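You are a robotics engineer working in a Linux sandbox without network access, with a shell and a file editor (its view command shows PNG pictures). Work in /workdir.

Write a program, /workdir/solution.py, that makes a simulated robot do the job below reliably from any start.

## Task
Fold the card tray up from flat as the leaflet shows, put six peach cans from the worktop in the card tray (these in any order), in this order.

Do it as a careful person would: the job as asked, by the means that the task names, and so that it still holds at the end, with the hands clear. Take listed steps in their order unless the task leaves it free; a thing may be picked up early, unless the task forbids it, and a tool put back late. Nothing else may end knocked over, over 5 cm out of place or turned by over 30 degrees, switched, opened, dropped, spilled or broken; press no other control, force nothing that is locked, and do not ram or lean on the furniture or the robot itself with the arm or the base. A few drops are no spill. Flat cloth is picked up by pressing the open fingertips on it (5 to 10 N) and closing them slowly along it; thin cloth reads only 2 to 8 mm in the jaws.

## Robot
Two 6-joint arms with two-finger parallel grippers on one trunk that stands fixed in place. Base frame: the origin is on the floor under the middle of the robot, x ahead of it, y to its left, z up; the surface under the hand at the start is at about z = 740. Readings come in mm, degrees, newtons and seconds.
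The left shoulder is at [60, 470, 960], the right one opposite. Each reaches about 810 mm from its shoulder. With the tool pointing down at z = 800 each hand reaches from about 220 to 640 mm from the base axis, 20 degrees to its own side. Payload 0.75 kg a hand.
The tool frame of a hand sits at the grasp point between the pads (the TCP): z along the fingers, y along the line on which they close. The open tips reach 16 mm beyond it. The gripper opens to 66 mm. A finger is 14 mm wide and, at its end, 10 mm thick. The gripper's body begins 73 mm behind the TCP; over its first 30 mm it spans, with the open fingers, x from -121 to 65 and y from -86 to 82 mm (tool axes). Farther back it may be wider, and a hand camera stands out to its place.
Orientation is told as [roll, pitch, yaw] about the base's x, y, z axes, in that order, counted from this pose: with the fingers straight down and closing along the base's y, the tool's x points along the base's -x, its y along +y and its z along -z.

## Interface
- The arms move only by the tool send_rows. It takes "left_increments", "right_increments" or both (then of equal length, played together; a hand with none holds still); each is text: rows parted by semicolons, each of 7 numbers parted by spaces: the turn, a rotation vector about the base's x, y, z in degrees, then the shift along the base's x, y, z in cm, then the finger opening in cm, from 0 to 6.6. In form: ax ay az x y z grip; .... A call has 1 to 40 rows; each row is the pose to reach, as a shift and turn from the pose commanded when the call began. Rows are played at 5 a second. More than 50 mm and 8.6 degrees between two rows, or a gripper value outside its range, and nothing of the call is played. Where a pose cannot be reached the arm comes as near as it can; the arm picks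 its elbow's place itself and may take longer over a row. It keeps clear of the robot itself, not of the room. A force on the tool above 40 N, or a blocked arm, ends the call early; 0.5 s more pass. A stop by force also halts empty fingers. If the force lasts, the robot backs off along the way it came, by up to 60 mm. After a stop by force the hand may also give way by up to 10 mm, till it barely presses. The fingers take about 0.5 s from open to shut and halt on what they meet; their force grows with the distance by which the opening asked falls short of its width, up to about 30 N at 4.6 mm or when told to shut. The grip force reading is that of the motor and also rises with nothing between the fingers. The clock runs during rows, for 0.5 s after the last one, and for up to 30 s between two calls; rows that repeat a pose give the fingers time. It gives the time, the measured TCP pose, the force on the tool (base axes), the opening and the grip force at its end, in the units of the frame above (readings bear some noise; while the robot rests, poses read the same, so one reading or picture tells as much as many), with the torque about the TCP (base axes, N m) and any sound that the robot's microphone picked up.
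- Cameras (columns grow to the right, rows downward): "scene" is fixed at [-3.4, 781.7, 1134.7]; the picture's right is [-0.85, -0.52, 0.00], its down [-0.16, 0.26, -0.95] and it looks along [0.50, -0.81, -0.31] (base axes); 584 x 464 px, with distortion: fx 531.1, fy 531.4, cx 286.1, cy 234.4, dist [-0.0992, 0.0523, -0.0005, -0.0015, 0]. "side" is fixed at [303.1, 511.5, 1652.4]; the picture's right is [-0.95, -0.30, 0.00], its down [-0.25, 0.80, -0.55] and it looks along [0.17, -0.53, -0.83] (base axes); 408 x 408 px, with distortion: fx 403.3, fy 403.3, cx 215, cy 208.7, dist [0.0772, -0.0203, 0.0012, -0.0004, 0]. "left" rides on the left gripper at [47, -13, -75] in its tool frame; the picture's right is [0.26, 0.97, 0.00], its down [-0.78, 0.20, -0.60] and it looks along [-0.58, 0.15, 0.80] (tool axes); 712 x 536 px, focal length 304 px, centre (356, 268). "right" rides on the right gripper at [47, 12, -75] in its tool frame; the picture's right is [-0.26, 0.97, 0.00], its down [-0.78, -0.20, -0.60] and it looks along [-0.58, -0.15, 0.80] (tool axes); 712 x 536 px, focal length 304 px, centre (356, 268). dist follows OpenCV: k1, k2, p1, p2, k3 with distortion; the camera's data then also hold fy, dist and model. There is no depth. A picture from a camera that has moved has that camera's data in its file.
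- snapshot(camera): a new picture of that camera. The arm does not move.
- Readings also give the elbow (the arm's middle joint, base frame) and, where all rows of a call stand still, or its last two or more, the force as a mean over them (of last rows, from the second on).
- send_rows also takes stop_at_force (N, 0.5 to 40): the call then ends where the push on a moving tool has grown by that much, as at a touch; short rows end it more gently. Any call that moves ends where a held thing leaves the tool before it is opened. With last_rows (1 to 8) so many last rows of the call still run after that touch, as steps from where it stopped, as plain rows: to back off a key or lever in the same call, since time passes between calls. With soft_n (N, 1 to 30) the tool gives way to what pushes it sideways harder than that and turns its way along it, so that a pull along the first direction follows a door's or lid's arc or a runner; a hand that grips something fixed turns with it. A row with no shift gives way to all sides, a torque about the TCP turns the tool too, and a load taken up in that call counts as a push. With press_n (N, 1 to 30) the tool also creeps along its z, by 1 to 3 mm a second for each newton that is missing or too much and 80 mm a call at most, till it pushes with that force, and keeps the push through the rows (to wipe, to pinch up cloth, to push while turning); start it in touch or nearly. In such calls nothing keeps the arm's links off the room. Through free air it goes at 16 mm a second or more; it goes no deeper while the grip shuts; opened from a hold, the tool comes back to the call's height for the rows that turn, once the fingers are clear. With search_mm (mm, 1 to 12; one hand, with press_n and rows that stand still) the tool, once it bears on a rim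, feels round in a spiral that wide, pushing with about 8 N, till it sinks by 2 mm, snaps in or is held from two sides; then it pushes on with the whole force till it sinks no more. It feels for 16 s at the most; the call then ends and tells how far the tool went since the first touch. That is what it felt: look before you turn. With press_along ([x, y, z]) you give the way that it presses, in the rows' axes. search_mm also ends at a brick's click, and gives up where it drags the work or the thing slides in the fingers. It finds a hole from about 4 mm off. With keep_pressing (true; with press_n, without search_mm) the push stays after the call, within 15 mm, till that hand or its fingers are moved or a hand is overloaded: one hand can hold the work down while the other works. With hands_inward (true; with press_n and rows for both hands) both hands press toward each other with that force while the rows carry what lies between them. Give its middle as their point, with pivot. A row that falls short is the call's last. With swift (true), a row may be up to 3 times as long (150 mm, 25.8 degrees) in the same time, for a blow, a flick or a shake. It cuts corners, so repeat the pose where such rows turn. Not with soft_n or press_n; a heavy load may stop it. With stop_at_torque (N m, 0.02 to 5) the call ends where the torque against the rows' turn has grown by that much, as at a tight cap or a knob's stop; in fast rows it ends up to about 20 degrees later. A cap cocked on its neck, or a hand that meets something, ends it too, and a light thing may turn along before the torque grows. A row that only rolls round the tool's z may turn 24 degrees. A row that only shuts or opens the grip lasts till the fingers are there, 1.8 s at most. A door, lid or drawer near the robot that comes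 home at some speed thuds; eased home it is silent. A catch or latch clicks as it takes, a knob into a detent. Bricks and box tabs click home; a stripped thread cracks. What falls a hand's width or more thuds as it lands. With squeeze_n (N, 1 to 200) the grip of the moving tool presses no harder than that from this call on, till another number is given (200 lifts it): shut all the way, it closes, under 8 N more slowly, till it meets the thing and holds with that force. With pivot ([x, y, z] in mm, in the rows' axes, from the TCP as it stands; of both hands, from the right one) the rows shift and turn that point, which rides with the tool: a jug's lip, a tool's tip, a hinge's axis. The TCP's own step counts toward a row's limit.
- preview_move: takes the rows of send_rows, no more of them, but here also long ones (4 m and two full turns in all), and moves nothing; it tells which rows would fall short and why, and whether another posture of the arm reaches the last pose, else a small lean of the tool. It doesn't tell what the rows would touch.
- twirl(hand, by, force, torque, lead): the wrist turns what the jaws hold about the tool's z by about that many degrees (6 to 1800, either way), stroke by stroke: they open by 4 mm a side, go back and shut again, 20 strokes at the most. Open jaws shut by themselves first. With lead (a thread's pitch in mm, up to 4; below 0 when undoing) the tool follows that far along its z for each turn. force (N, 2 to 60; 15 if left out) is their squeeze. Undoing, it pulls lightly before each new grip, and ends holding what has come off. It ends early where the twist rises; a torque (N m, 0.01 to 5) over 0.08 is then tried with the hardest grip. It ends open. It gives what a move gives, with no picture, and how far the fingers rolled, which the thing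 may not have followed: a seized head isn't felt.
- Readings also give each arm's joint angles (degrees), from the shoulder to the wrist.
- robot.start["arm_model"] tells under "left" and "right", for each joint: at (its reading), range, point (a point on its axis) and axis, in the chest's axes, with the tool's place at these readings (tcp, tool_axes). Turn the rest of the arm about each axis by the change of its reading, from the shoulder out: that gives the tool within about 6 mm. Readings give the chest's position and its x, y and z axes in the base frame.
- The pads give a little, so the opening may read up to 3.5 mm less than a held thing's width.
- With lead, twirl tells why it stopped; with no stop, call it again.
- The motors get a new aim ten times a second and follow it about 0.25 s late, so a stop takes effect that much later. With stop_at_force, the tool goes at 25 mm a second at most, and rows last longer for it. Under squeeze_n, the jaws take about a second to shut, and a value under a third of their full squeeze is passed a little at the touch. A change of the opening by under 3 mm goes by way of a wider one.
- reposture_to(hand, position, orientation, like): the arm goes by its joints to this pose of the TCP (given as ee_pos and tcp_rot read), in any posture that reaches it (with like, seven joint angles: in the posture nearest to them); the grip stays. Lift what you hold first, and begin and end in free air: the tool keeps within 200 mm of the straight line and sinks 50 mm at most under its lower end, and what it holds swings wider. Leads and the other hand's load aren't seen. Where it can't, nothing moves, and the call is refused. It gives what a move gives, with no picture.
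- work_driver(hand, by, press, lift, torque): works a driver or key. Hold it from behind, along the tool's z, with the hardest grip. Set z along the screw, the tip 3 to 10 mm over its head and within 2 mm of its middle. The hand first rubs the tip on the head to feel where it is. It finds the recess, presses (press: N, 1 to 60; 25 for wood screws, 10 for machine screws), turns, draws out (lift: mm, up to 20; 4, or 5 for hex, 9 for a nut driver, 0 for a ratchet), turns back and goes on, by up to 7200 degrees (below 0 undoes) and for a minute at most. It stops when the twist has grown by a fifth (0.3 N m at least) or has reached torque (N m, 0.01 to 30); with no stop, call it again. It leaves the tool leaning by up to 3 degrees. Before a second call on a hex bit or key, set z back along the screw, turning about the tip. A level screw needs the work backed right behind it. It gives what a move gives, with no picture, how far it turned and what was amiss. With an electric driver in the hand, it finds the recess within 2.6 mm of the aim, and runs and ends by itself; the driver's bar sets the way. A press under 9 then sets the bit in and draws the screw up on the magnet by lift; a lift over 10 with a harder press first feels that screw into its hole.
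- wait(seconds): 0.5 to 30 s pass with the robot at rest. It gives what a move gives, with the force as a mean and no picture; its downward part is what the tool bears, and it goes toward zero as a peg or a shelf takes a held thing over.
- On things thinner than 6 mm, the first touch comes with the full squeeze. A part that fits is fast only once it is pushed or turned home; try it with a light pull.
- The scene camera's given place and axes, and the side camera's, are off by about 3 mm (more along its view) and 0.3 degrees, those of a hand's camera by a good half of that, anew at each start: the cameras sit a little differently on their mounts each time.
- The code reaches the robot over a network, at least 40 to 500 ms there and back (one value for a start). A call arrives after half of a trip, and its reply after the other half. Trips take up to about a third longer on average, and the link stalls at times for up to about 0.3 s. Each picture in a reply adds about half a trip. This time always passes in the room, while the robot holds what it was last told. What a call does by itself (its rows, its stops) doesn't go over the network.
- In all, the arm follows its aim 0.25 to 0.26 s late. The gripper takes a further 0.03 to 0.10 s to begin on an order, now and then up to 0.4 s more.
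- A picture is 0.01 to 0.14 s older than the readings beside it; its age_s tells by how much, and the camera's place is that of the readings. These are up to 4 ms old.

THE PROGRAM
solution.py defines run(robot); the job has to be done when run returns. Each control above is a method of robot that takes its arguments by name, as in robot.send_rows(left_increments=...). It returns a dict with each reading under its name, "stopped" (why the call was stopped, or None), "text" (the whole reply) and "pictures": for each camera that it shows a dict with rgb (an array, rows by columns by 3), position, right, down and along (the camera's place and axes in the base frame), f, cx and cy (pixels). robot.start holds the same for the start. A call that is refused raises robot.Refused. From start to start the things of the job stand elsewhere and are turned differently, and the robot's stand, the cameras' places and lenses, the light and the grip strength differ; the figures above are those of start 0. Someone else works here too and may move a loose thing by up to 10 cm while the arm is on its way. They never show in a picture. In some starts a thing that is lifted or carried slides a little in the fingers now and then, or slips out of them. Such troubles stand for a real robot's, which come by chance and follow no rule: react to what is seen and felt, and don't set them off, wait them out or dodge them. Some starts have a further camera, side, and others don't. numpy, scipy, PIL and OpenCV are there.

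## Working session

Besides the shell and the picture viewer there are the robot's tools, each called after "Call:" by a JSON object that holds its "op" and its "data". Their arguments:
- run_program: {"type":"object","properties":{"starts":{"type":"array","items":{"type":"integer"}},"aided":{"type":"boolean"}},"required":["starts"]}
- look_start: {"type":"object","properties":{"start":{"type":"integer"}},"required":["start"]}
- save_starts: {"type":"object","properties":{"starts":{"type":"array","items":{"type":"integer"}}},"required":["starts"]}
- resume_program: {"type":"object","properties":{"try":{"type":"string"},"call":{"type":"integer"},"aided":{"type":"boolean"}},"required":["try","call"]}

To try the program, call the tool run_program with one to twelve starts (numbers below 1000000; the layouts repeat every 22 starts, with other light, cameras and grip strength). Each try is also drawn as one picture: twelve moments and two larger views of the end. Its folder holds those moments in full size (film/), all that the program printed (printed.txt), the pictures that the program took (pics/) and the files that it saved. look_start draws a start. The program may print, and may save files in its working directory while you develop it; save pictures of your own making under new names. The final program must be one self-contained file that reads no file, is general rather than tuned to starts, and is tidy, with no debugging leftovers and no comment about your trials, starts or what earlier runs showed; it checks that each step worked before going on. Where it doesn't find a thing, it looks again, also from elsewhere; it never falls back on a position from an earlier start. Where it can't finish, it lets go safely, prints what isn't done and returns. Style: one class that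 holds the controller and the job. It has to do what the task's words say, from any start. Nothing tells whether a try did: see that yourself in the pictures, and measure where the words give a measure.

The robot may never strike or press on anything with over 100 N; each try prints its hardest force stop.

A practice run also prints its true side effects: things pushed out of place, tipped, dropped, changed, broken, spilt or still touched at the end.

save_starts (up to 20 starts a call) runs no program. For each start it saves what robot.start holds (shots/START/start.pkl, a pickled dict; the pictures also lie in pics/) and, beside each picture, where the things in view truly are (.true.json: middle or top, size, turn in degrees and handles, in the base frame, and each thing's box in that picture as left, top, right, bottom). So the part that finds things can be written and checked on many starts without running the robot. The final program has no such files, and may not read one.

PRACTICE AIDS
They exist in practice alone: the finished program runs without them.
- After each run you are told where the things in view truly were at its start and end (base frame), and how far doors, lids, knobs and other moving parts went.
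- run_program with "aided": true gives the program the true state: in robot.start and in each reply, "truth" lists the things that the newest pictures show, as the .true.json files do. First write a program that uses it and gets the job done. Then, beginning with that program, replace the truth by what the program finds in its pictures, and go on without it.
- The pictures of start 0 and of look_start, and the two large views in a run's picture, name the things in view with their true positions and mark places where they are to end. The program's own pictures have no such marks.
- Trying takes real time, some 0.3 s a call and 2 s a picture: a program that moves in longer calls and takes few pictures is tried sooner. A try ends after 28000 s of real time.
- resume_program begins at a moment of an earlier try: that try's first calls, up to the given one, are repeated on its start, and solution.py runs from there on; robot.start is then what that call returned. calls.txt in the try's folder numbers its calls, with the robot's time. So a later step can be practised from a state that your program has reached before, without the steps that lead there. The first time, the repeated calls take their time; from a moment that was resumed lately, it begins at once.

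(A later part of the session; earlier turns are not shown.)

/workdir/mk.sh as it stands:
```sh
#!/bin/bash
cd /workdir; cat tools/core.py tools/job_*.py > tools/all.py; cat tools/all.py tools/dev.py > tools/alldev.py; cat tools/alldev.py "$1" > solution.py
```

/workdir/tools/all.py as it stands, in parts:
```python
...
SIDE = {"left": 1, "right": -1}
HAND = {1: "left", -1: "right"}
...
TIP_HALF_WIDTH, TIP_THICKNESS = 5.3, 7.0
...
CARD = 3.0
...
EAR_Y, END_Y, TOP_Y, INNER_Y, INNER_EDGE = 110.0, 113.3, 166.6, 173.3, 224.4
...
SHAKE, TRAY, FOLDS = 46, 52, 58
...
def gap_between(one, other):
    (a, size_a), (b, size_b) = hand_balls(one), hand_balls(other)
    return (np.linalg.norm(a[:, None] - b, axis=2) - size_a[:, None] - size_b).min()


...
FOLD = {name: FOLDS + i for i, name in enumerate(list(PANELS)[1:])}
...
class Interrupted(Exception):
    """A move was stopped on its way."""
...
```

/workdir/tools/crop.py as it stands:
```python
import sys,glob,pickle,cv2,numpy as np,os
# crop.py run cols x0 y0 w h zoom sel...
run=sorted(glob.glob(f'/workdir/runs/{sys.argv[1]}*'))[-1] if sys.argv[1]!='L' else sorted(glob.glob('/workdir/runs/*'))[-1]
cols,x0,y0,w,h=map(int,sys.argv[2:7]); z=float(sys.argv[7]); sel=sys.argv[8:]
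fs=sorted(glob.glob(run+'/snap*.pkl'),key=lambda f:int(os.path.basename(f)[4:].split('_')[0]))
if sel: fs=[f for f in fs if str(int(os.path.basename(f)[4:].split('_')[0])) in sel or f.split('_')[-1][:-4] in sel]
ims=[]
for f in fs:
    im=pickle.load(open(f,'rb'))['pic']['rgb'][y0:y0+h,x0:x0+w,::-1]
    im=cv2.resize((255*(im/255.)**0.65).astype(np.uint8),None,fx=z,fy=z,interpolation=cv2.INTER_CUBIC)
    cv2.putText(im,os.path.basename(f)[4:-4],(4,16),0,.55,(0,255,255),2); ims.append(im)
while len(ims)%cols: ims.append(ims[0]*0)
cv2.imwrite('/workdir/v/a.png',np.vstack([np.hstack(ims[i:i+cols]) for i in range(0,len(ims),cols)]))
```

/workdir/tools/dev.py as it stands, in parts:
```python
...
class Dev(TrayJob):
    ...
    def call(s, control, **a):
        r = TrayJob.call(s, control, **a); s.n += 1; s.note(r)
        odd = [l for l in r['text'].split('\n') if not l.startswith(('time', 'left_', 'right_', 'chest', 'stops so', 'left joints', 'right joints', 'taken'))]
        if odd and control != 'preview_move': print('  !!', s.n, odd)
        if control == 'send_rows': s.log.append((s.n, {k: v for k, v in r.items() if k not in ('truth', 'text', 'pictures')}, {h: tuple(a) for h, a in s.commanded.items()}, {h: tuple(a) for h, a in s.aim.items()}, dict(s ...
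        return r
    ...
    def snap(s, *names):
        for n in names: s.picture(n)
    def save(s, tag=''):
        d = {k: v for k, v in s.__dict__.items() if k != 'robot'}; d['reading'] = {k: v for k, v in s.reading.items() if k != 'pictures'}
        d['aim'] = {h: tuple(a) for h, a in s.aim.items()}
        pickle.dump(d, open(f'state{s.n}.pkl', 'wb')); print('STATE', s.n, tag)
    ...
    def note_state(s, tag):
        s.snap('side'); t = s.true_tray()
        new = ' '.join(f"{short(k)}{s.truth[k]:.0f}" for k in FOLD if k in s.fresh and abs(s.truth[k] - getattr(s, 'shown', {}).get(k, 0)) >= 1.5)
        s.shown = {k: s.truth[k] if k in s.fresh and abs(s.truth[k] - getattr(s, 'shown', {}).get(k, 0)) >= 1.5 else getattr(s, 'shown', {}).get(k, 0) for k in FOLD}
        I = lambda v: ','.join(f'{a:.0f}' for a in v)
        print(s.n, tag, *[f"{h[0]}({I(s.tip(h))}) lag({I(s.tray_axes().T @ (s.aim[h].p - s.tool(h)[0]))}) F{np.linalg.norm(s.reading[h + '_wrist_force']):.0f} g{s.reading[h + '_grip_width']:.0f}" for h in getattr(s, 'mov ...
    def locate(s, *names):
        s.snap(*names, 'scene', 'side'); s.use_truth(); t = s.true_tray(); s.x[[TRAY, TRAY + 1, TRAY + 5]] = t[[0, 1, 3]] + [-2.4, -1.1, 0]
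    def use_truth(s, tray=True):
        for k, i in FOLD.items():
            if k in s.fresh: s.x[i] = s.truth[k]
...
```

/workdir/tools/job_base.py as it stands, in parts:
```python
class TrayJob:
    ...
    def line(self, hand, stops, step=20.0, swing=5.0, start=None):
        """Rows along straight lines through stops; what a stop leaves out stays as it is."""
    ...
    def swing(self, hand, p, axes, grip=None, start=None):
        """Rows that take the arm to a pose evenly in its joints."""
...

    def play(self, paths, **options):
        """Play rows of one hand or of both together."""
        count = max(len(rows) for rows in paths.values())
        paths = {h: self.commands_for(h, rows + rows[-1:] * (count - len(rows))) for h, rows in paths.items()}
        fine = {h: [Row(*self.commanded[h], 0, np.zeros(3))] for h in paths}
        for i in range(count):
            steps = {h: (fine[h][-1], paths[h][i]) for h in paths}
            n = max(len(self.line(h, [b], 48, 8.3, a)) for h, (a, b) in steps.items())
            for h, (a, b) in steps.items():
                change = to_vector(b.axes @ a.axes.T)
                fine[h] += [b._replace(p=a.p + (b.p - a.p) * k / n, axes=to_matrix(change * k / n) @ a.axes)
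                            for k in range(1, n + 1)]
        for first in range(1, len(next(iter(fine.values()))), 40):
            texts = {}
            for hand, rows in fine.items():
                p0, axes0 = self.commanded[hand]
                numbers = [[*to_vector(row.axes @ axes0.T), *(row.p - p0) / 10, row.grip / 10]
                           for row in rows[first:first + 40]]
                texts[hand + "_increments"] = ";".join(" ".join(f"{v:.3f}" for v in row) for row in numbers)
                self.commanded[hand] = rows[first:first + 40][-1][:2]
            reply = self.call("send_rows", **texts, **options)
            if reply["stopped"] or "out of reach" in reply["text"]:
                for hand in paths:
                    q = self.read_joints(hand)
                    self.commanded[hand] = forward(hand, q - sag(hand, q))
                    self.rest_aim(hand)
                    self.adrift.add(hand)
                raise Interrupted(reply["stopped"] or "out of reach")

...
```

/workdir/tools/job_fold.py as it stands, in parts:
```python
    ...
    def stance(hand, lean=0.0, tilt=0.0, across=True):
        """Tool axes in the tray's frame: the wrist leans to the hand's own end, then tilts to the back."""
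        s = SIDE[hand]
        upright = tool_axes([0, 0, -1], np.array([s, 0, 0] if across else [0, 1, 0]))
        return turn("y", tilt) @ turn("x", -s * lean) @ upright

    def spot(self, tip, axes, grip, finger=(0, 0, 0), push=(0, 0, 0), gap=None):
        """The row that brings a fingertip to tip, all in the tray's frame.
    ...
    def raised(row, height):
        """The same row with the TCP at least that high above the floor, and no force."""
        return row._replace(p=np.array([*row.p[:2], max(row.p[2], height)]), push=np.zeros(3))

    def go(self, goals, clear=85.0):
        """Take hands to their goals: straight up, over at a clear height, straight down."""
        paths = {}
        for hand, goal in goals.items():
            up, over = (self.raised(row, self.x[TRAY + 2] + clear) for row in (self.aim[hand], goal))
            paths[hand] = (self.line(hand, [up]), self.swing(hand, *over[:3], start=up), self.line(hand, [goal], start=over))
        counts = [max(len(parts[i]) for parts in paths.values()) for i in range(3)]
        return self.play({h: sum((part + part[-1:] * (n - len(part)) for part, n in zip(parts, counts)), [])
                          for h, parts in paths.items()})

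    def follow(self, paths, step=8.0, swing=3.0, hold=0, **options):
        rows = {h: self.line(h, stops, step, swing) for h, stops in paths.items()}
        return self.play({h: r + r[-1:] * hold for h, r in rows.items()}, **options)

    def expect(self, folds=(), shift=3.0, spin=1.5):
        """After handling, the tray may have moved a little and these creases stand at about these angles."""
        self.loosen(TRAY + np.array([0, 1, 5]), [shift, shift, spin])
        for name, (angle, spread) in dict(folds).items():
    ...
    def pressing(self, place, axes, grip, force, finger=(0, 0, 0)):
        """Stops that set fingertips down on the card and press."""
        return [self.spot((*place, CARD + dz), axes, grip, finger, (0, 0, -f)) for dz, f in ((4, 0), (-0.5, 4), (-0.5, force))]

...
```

```bash
cd /workdir
cat >> tools/job_fold.py <<'E'

    @staticmethod
    def on_flap(s, outer, roll, length):
        """A point on the outside of an end's inner wall, that far from its crease; the way along it and into it."""
        way = lambda a: np.array([0, s * np.cos(np.radians(a)), np.sin(np.radians(a))])
        along, into = way(outer + roll), way(outer + roll + 90)
        crease = [0, s * END_Y, CARD / 2] + (TOP_Y - END_Y) * way(outer) + (INNER_Y - TOP_Y) * way(outer + roll / 2)
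        return crease + length * along - CARD / 2 * into, along, into

    def raise_end(self, s):
        """Lift an end flap by its edge and push it upright."""
        hand, other, outward = HAND[s], HAND[-s], (0, s, 0)
        axes, holding, place = self.stance(hand, 5, across=False), self.stance(other, 20), (0, -s * 20)
        self.go({hand: self.spot((0, s * 232, 45), axes, 66, outward), other: self.spot((*place, 75), holding, 50)})
        self.locate(hand, other)
        self.follow({other: self.pressing(place, holding, 50, 12),
                     hand: [self.spot((0, s * 232, -0.5), axes, 66, outward, (0, 0, -2))]})
        self.follow({hand: [self.spot((0, s * INNER_EDGE, -0.5), axes, 66, outward, (0, -s * 5, -1))]}, 4)
        self.note_state('touch')

        def on_arc(angle, load=1.0):
            edge, along, into = self.on_flap(s, angle, np.interp(angle, [0, 13, 90], [0, 12, 18]), INNER_EDGE - INNER_Y)
            force = np.interp(angle, [0, 13, 90], [0, 1.8, 2.6]) * into - np.interp(angle, [15, 60], [5, 0]) * along
            return self.spot(edge - [0, 0, np.interp(angle, [25, 60], [0, 12])], axes, 66, outward, load * force)

        for low, top in ((0, 10), (10, 30), (30, 60), (60, 93)):
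            self.follow({hand: [on_arc(a) for a in np.linspace(low, top, 6)]})
            self.note_state(f'{top:.0f}')
        self.call("wait", seconds=15)
        self.follow({hand: [on_arc(a, f) for a, f in ((80, 0.6), (60, 0.2), (40, 0))]}, 12)
        self.note_state('rest')

    def roll_end(self, s):
        """Roll an end's inner wall over and squeeze it home."""
        hand, other, inward = HAND[s], HAND[-s], (0, -s, 0)
        outer, roll = self.x[FOLD["outer", s]], self.x[FOLD["top", s]] + self.x[FOLD["inner", s]]

        def pushing(outer, roll, force, grip=0.0):
            tip, _, into = self.on_flap(s, outer, roll, 38)
            axes = self.stance(hand, np.interp(outer + roll, [90, 150, 200, 250], [28, 15, 12, 3]), across=False)
            back = np.interp(outer + roll, [150, 190], [TIP_THICKNESS + 2, 0])
            if grip is None:
                grip = (END_Y + 1.5 - s * tip[1] + np.interp(roll, [65, 100, 130], [18, 8, 0])) / axes[1, 1]
            return self.spot(tip + [0, s * back, 0], axes, grip, inward, force * into)

        self.go({hand: pushing(outer - 12, roll, 0)}, 125)
        self.follow({hand: [pushing(a, np.interp(a, [outer, 90], [roll, 18]), np.interp(a, [outer, 90], [0, 3]))
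                            for a in np.linspace(outer, 90, 5)]})
        self.note_state('up')
        self.follow({hand: [pushing(90, r, 4.5 + r / 90) for r in (30, 45, 55, 65)]})
        self.note_state('65'); self.snap('scene')
        for rolls in ((65, 65, 65), (80, 90, 100), (115, 130), (145, 160), (170, 180)):
            self.follow({hand: [pushing(90, r, 5 * (r < 110), None) for r in rolls]})
            self.note_state(rolls[-1]); self.snap('scene')
E
cat > exp/e25.py <<'E'
def run(robot):
    b=Dev(robot,'/workdir/runs/030_start9/state150.pkl'); self=b
    b.raise_end(1); b.use_truth(); b.save()
    b.roll_end(1); b.save()
E
./mk.sh exp/e25.py
```

```text
(no output)
```

Call:
{"op": "resume_program", "data": {"try": "030_start9", "call": 150, "aided": true}}

```text
start 9: the program crashed; ended at 353 s after 15 calls; force stops 1, the hardest at 40 N; side effects: can tray is still touched; picture: runs/031_start9/film.png
truly, at the start (base frame, mm): card tray middle [405.0, -49.0, 741.0], turned -80.0 degrees; peach can middle [563.0, 243.0, 785.0], turned -9.0 degrees; card tray inside top [409.0, -48.0, 743.0], turned -80.0 degrees; peach can middle [401.0, -318.0, 785.0], turned -46.0 degrees; peach can middle [326.0, 300.0, 785.0], turned -140.0 degrees; peach can middle [573.0, -323.0, 785.0], turned -133.0 degrees; peach can middle [415.0, 282.0, 785.0], turned -85.0 degrees; peach can middle [303.0, -346.0, 785.0], turned -117.0 degrees; card tray right front ear middle [330.0, -209.0, 741.0], turned to 0.0 degrees (shut 90.0, open 0.0); card tray right outer wall middle [430.0, -187.0, 741.0], turned to 0.0 degrees (shut 90.0, open 0.0); card tray right wall top middle [435.0, -216.0, 741.0], turned to 0.0 degrees (shut 90.0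, open 0.0); card tray right inner wall middle [440.0, -245.0, 741.0], turned to 0.0 degrees (shut 90.0, open 0.0); card tray front wall middle [304.0, -67.0, 741.0], turned to 0.0 degrees (shut 90.0, open 0.0); card tray right back ear middle [531.0, -173.0, 741.0], turned to 0.0 degrees (shut 90.0, open 0.0); card tray left wall top middle [375.0, 118.0, 741.0], turned to 0.0 degrees (shut 90.0, open 0.0); card tray left inner wall middle [370.0, 147.0, 741.0], turned to 0.0 degrees (shut 90.0, open 0.0)
truly, at the end (base frame, mm): card tray middle [409.0, -64.0, 741.0], turned -80.0 degrees; peach can middle [563.0, 243.0, 785.0], turned -9.0 degrees; card tray inside top [413.0, -63.0, 743.0], turned -80.0 degrees; peach can middle [402.0, -319.0, 785.0], turned -46.0 degrees; peach can middle [326.0, 300.0, 785.0], turned -140.0 degrees; peach can middle [573.0, -323.0, 785.0], turned -133.0 degrees; peach can middle [415.0, 282.0, 785.0], turned -85.0 degrees; peach can middle [303.0, -346.0, 785.0], turned -117.0 degrees; card tray back wall middle [490.0, -49.0, 767.0], turned to 75.9 degrees (shut 90.0, open 0.0); card tray front wall middle [327.0, -79.0, 767.0], turned to 76.8 degrees (shut 90.0, open 0.0); card tray right back ear middle [478.0, -166.0, 774.0], turned to 85.6 degrees (shut 90.0, open 0.0); card tray left back ear middle [437.0, 56.0, 774.0], turned to 84.9 degrees (shut 90.0, open 0.0); card tray right front ear middle [381.0, -184.0, 774.0], turned to 84.7 degrees (shut 90.0, open 0.0); card tray left front ear middle [340.0, 38.0, 774.0], turned to 85.0 degrees (shut 90.0, open 0.0); card tray right outer wall middle [434.0, -202.0, 742.0], turned to 0.4 degrees (shut 90.0, open 0.0); card tray left outer wall middle [383.0, 73.0, 742.0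], turned to 0.2 degrees (shut 90.0, open 0.0)
truly, parts that move: card tray right front ear turns from 90 (shut) to 0 (open) degrees: 0 at the start, -1 to 146.4 on the way, 84.7 at the end; card tray right outer wall turns from 90 (shut) to 0 (open) degrees: 0 at the start, 0 to 0.4 on the way, 0.4 at the end; card tray right wall top turns from 90 (shut) to 0 (open) degrees: 0 at the start, 0 to 0 on the way, -0 at the end; card tray right inner wall turns from 90 (shut) to 0 (open) degrees: 0 at the start, 0 to 0 on the way, -0 at the end; card tray front wall turns from 90 (shut) to 0 (open) degrees: 0 at the start, 0 to 85 on the way, 76.8 at the end; card tray right back ear turns from 90 (shut) to 0 (open) degrees: 0 at the start, -1 to 147.9 on the way, 85.6 at the end; card tray left wall top turns from 90 (shut) to 0 (open) degrees: 0 at the start, 0 to 0.5 on the way, 0.5 at the end; card tray left inner wall turns from 90 (shut) to 0 (open) degrees: 0 at the start, 0 to 0.7 on the way, 0.7 at the end
158 touch l(-1,191,4) lag(1,1,-1) F10 g66 | 396,-51,11  
160 10 l(-0,182,36) lag(0,6,-4) F3 g66 | 396,-51,11  
162 30 l(-1,167,69) lag(1,3,-1) F3 g66 | 396,-51,11  
  ?? 162 hand gap -3
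164 60 l(-1,122,98) lag(1,2,-4) F8 g66 | 396,-51,11  
  ?? 164 hand gap -41
  !! 165 ['stopped in row 11 (left hand): the force on the tool passed its limit at 40 N (the readings are from after the stop) (hand on the other arm); the commanded pose is now the measured one']
Traceback (most recent call last):
  File "solution.py", line 815, in run
    b.raise_end(1); b.use_truth(); b.save()
    ~~~~~~~~~~~^^^
  File "solution.py", line 697, in raise_end
    self.follow({hand: [on_arc(a) for a in np.linspace(low, top, 6)]})
    ~~~~~~~~~~~^^^^^^^^^^^^^^^^^^^^^^^^^^^^^^^^^^^^^^^^^^^^^^^^^^^^^^^
  File "solution.py", line 582, in follow
    return self.play({h: r + r[-1:] * hold for h, r in rows.items()}, **options)
           ~~~~~~~~~^^^^^^^^^^^^^^^^^^^^^^^^^^^^^^^^^^^^^^^^^^^^^^^^^^^^^^^^^^^^
  File "solution.py", line 812, in play
    return TrayJob.play(s, paths, **o)
           ~~~~~~~~~~~~^^^^^^^^^^^^^^^
  File "solution.py", line 359, in play
    raise Interrupted(reply["stopped"] or "out of reach")
<run_path>.Interrupted: stopped in row 11 (left hand): the force on the tool passed its limit at 40 N (the readings are from after the stop) (hand on the other arm); the commanded pose is now the measured one
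```

```bash
cd /workdir
python3 - <<'E'
s=open('tools/job_fold.py').read()
a=s.index('    def go('); b=s.index('    def follow(')
s=s[:a]+'''    def go(self, goals, clear=85.0):
        """Take hands to their goals: straight up, over at a clear height, straight down; wide of each other if need be."""
        for wide in (0, 50, 120):
            paths = {}
            for hand in SIDE if wide else goals:
                goal = goals.get(hand, self.aim[hand])
                up, over = (self.raised(row, self.x[TRAY + 2] + clear) for row in (self.aim[hand], goal))
                out, back = (row._replace(p=row.p + [0, SIDE[hand] * wide, 0.5 * wide]) for row in (up, over))
                paths[hand] = (self.line(hand, [up, out][:1 + bool(wide)]), self.swing(hand, *back[:3], start=out),
                               self.line(hand, [over, goal][not wide:], start=back))
            counts = [max(len(parts[i]) for parts in paths.values()) for i in range(3)]
            paths = {h: sum((part + part[-1:] * (n - len(part)) for part, n in zip(parts, counts)), []) for h, parts in paths.items()}
            if self.least_gap(paths) > 8:
                break
        self.play(paths)

'''+s[b:]
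a=s.index('    def raise_end('); b=s.index('    def roll_end(')
s=s[:a]+'''    def crack_end(self, s):
        """Pinch an end flap between its edge and its outer wall, and bend it up so that it keeps some set."""
        hand, inward, place = HAND[s], (0, -s, 0), (0, s * 162)
        axes = lambda angle: self.stance(hand, -angle, across=False)
        pinch = lambda angle: self.spot((*place, CARD - 0.5), axes(angle), 48, inward, (0, 0, -12), 60 - angle / 12)
        self.go({hand: self.spot((*place, 40), axes(-2.4), 66, inward)})
        self.locate(hand)
        self.follow({hand: self.pressing(place, axes(-2.4), 66, 12, inward)}, 5)
        self.follow({hand: [pinch(-2.4)]}, hold=9, squeeze_n=9)
        for angle in (12, 24, 34):
            self.follow({hand: [pinch(angle)]}, swing=2)
            self.note_state('pinch')
            if self.reading[hand + "_grip_width"] < 50:
                break
        self.call("wait", seconds=10)
        free = self.aim[hand]._replace(grip=66, push=np.array([0, 0, -3.0]))
        self.follow({hand: [free, self.raised(free, free.p[2] + 30)]}, squeeze_n=200)
        self.note_state('rest')

    def raise_end(self, s):
        """Lift an end flap by its edge and push it upright."""
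        hand, other, outward = HAND[s], HAND[-s], (0, s, 0)
        holding, place = self.stance(other, 15, across=False), (0, -s * 40)
        axes = lambda angle: self.stance(hand, np.interp(angle, [10, 60], [6, 28]), across=False)
        self.go({hand: self.spot((0, s * 230, 50), axes(0), 66, outward), other: self.spot((*place, 75), holding, 0)})
        self.locate(hand, other)
        roll = self.x[FOLD["top", s]] + self.x[FOLD["inner", s]]
        self.follow({other: self.pressing(place, holding, 0, 12), hand: [self.spot((0, s * 230, 2), axes(0), 66, outward)]})

        def on_arc(angle, load=1.0):
            edge, along, into = self.on_flap(s, angle, roll + np.interp(angle, [0, 13, 90], [0, 12, 18]), INNER_EDGE - INNER_Y)
            force = np.interp(angle, [0, 13, 90], [0, 1.8, 2.6]) * into - np.interp(angle, [15, 60], [4, 0]) * along
            return self.spot(edge - [0, 0, 12], axes(angle), np.interp(angle, [30, 70], [66, 30]), outward, load * force)

        for low, top in ((0, 0), (0, 30), (30, 60), (60, 90)):
            self.follow({hand: [on_arc(a) for a in np.linspace(low, top, 6)]})
            self.note_state(f'{top:.0f}')
        self.call("wait", seconds=15)
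        self.follow({hand: [on_arc(a, f) for a, f in ((80, 0.6), (60, 0.2), (40, 0))]}, 12)
        self.note_state('rest')

'''+s[b:]
open('tools/job_fold.py','w').write(s)
s=open('tools/job_base.py').read()
s=s.replace('''    def play(self, paths, **options):
        """Play rows of one hand or of both together."""
''','''    def least_gap(self, paths):
        """How near the hands would come to each other."""
        both = [paths.get(h) or [self.aim[h]] for h in SIDE]
        return min(gap_between(*(rows[min(i, len(rows) - 1)] for rows in both)) for i in range(max(map(len, both))))

    def play(self, paths, **options):
        """Play rows of one hand or of both together."""
        if self.least_gap(paths) < min(0, self.least_gap({}) - 1):
            raise Interrupted("the hands would meet")
''')
open('tools/job_base.py','w').write(s)
E
cat > exp/e25.py <<'E'
def run(robot):
    b=Dev(robot,'/workdir/runs/030_start9/state150.pkl'); self=b
    b.crack_end(1); b.use_truth(); b.save()
    b.raise_end(1); b.use_truth(); b.save()
    b.roll_end(1); b.save()
E
./mk.sh exp/e25.py
```

```text
(no output)
```

Call:
{"op": "resume_program", "data": {"try": "030_start9", "call": 150, "aided": true}}

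```text
start 9: the program ran to its end; ended at 414 s after 53 calls; force stops 0; side effects: can tray is still touched; can tray left side is still touched; can tray left inner is still touched; picture: runs/032_start9/film.png
truly, at the start (base frame, mm): card tray middle [405.0, -49.0, 741.0], turned -80.0 degrees; peach can middle [563.0, 243.0, 785.0], turned -9.0 degrees; card tray inside top [409.0, -48.0, 743.0], turned -80.0 degrees; peach can middle [401.0, -318.0, 785.0], turned -46.0 degrees; peach can middle [326.0, 300.0, 785.0], turned -140.0 degrees; peach can middle [573.0, -323.0, 785.0], turned -133.0 degrees; peach can middle [415.0, 282.0, 785.0], turned -85.0 degrees; peach can middle [303.0, -346.0, 785.0], turned -117.0 degrees; card tray right front ear middle [330.0, -209.0, 741.0], turned to 0.0 degrees (shut 90.0, open 0.0); card tray right outer wall middle [430.0, -187.0, 741.0], turned to 0.0 degrees (shut 90.0, open 0.0); card tray right wall top middle [435.0, -216.0, 741.0], turned to 0.0 degrees (shut 90.0, open 0.0); card tray right inner wall middle [440.0, -245.0, 741.0], turned to 0.0 degrees (shut 90.0, open 0.0); card tray front wall middle [304.0, -67.0, 741.0], turned to 0.0 degrees (shut 90.0, open 0.0); card tray right back ear middle [531.0, -173.0, 741.0], turned to 0.0 degrees (shut 90.0, open 0.0); card tray left wall top middle [375.0, 118.0, 741.0], turned to 0.0 degrees (shut 90.0, open 0.0); card tray left inner wall middle [370.0, 147.0, 741.0], turned to 0.0 degrees (shut 90.0, open 0.0)
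truly, at the end (base frame, mm): card tray middle [400.0, -63.0, 741.0], turned -80.0 degrees; peach can middle [563.0, 243.0, 785.0], turned -9.0 degrees; card tray inside top [404.0, -62.0, 743.0], turned -80.0 degrees; peach can middle [401.0, -318.0, 785.0], turned -46.0 degrees; peach can middle [326.0, 300.0, 785.0], turned -140.0 degrees; peach can middle [573.0, -323.0, 785.0], turned -133.0 degrees; peach can middle [415.0, 282.0, 785.0], turned -85.0 degrees; peach can middle [303.0, -346.0, 785.0], turned -117.0 degrees; card tray left wall top middle [380.0, 47.0, 798.0], turned to 22.9 degrees (shut 90.0, open 0.0); card tray left inner wall middle [383.0, 31.0, 780.0], turned to 120.5 degrees (shut 90.0, open 0.0); card tray left outer wall middle [379.0, 49.0, 768.0], turned to 89.7 degrees (shut 90.0, open 0.0); card tray left front ear middle [335.0, 37.0, 772.0], turned to 89.6 degrees (shut 90.0, open 0.0); card tray left back ear middle [425.0, 54.0, 772.0], turned to 89.6 degrees (shut 90.0, open 0.0); card tray right back ear middle [466.0, -165.0, 772.0], turned to 85.8 degrees (shut 90.0, open 0.0); card tray right front ear middle [375.0, -182.0, 772.0], turned to 84.9 degrees (shut 90.0, open 0.0); card tray back wall middle [479.0, -48.0, 768.0], turned to 81.6 degrees (shut 90.0, open 0.0)
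truly, parts that move: card tray right front ear turns from 90 (shut) to 0 (open) degrees: 0 at the start, 0 to 85.3 on the way, 84.9 at the end; card tray right outer wall turns from 90 (shut) to 0 (open) degrees: 0 at the start, 0 to 0 on the way, 0 at the end; card tray right wall top turns from 90 (shut) to 0 (open) degrees: 0 at the start, 0 to 0 on the way, -0 at the end; card tray right inner wall turns from 90 (shut) to 0 (open) degrees: 0 at the start, 0 to 0 on the way, -0 at the end; card tray front wall turns from 90 (shut) to 0 (open) degrees: 0 at the start, 0 to 76.8 on the way, 76.7 at the end; card tray right back ear turns from 90 (shut) to 0 (open) degrees: 0 at the start, 0 to 86.1 on the way, 85.8 at the end; card tray left wall top turns from 90 (shut) to 0 (open) degrees: 0 at the start, 0 to 22.9 on the way, 22.9 at the end; card tray left inner wall turns from 90 (shut) to 0 (open) degrees: 0 at the start, 0 to 120.5 on the way, 120.5 at the end
158 pinch l(-1,194,10) lag(1,-3,-0) F20 g59 | 396,-50,11  T+9 I+9
160 pinch l(-1,191,18) lag(1,-2,-0) F17 g58 | 396,-50,11  E++89 E-+88 T+15 I+17
162 pinch l(-1,187,23) lag(1,-1,-1) F19 g54 | 396,-50,11  E++99 E-+100 I+30
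165 rest l(1,184,55) lag(-0,2,-3) F6 g66 | 399,-61,11  E++85 E-+86 T+2 I+12
STATE 165 
173 0 l(0,189,8) lag(-0,1,-2) F11 g66 | 399,-61,11  
175 30 l(-1,160,72) lag(1,1,1) F5 g66 | 399,-61,11  O+23 T+12 I+25
177 60 l(0,125,106) lag(-0,1,-1) F5 g39 | 399,-61,11  O+59 I+24
179 90 l(-0,72,103) lag(0,0,0) F9 g31 | 399,-61,11  O+91
182 rest l(0,149,89) lag(-0,2,-1) F3 g57 | 399,-61,11  O+52 T+4 I+15
STATE 182 
185 up l(0,109,101) lag(-0,1,-0) F7 g0 | 399,-61,11  E-+89 O+88 T+6 I+17
187 65 l(-1,82,81) lag(1,2,-1) F7 g0 | 399,-61,11  E++92 E-+92 O+91 T+17 I+43
190 65 l(-1,110,74) lag(1,2,-2) F8 g59 | 399,-61,11  E++86 E-+86 O+76 I+61
193 100 l(-2,97,51) lag(2,-1,-1) F8 g54 | 399,-61,11  W+78 E++94 E-+90 O+82 I+87
196 130 l(-1,94,45) lag(1,2,-13) F22 g39 | 399,-61,11  E++95 E-+94 O+91 T+15 I+96
  ?? 197 hand gap 7
199 160 l(2,99,39) lag(-2,4,-18) F24 g26 | 400,-63,10  W+81 E++91 E-+91 T+17 I+118
202 180 l(2,101,37) lag(-2,8,-20) F12 g22 | 400,-63,10  O+90 T+22 I+120
STATE 203
```

```bash
cd /workdir && python3 tools/crop.py L 3 170 110 260 200 2 188 191 194 197 200 203
```

```text
(no output)
```

View /workdir/v/a.png

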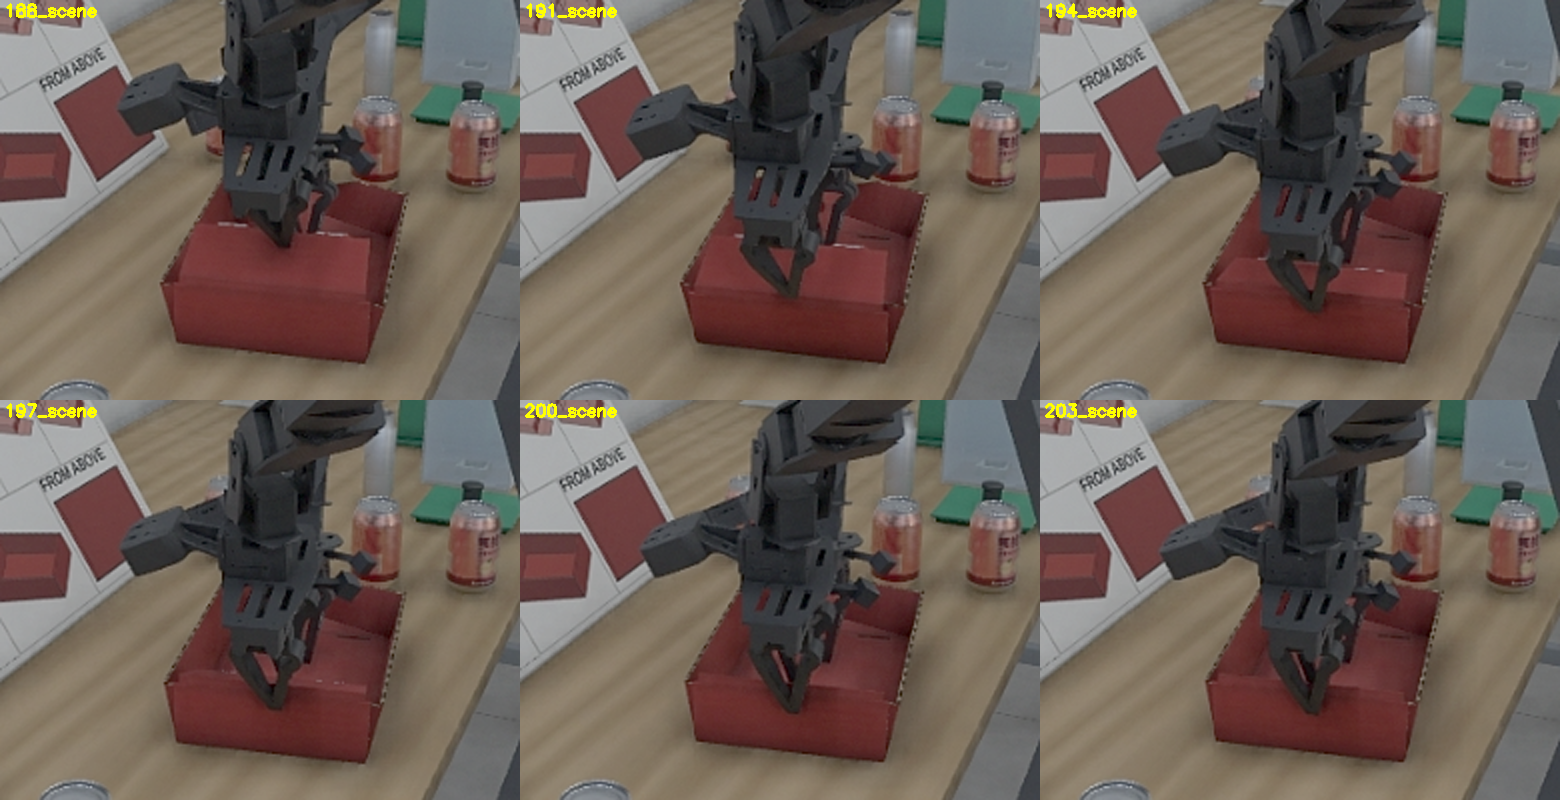

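```bash
cd /workdir; ls; ls tools exp | head -80; wc -l tools/*.py
```

```text
exp
mk.sh
pics
runs
shots
solution.py
start0
tools
v
exp:
e1.py
e10.py
e11.py
e12.py
e13.py
e14.py
e15.py
e16.py
e17.py
e18.py
e19.py
e2.py
e20.py
e21.py
e22.py
e23.py
e24.py
e25.py
e3.py
e4.py
e5.py
e6.py
e7.py
e8.py
e9.py

tools:
all.py
alldev.py
cal.py
cal2.py
core.py
crop.py
dev.py
err.py
finger.py
geo.py
idfit.py
job_base.py
job_fold.py
kfit.py
lay.py
lib.py
lib2.py
mont.py
plot.py
pr.sh
rect.py
shape.py
sum.py
t1.py
   755 tools/all.py
   843 tools/alldev.py
    18 tools/cal.py
    30 tools/cal2.py
   221 tools/core.py
    13 tools/crop.py
    88 tools/dev.py
    34 tools/err.py
    43 tools/finger.py
    23 tools/geo.py
    25 tools/idfit.py
   324 tools/job_base.py
   210 tools/job_fold.py
    21 tools/kfit.py
    26 tools/lay.py
   109 tools/lib.py
    42 tools/lib2.py
    14 tools/mont.py
     9 tools/plot.py
    17 tools/rect.py
    81 tools/shape.py
    11 tools/sum.py
     8 tools/t1.py
  2965 total
```

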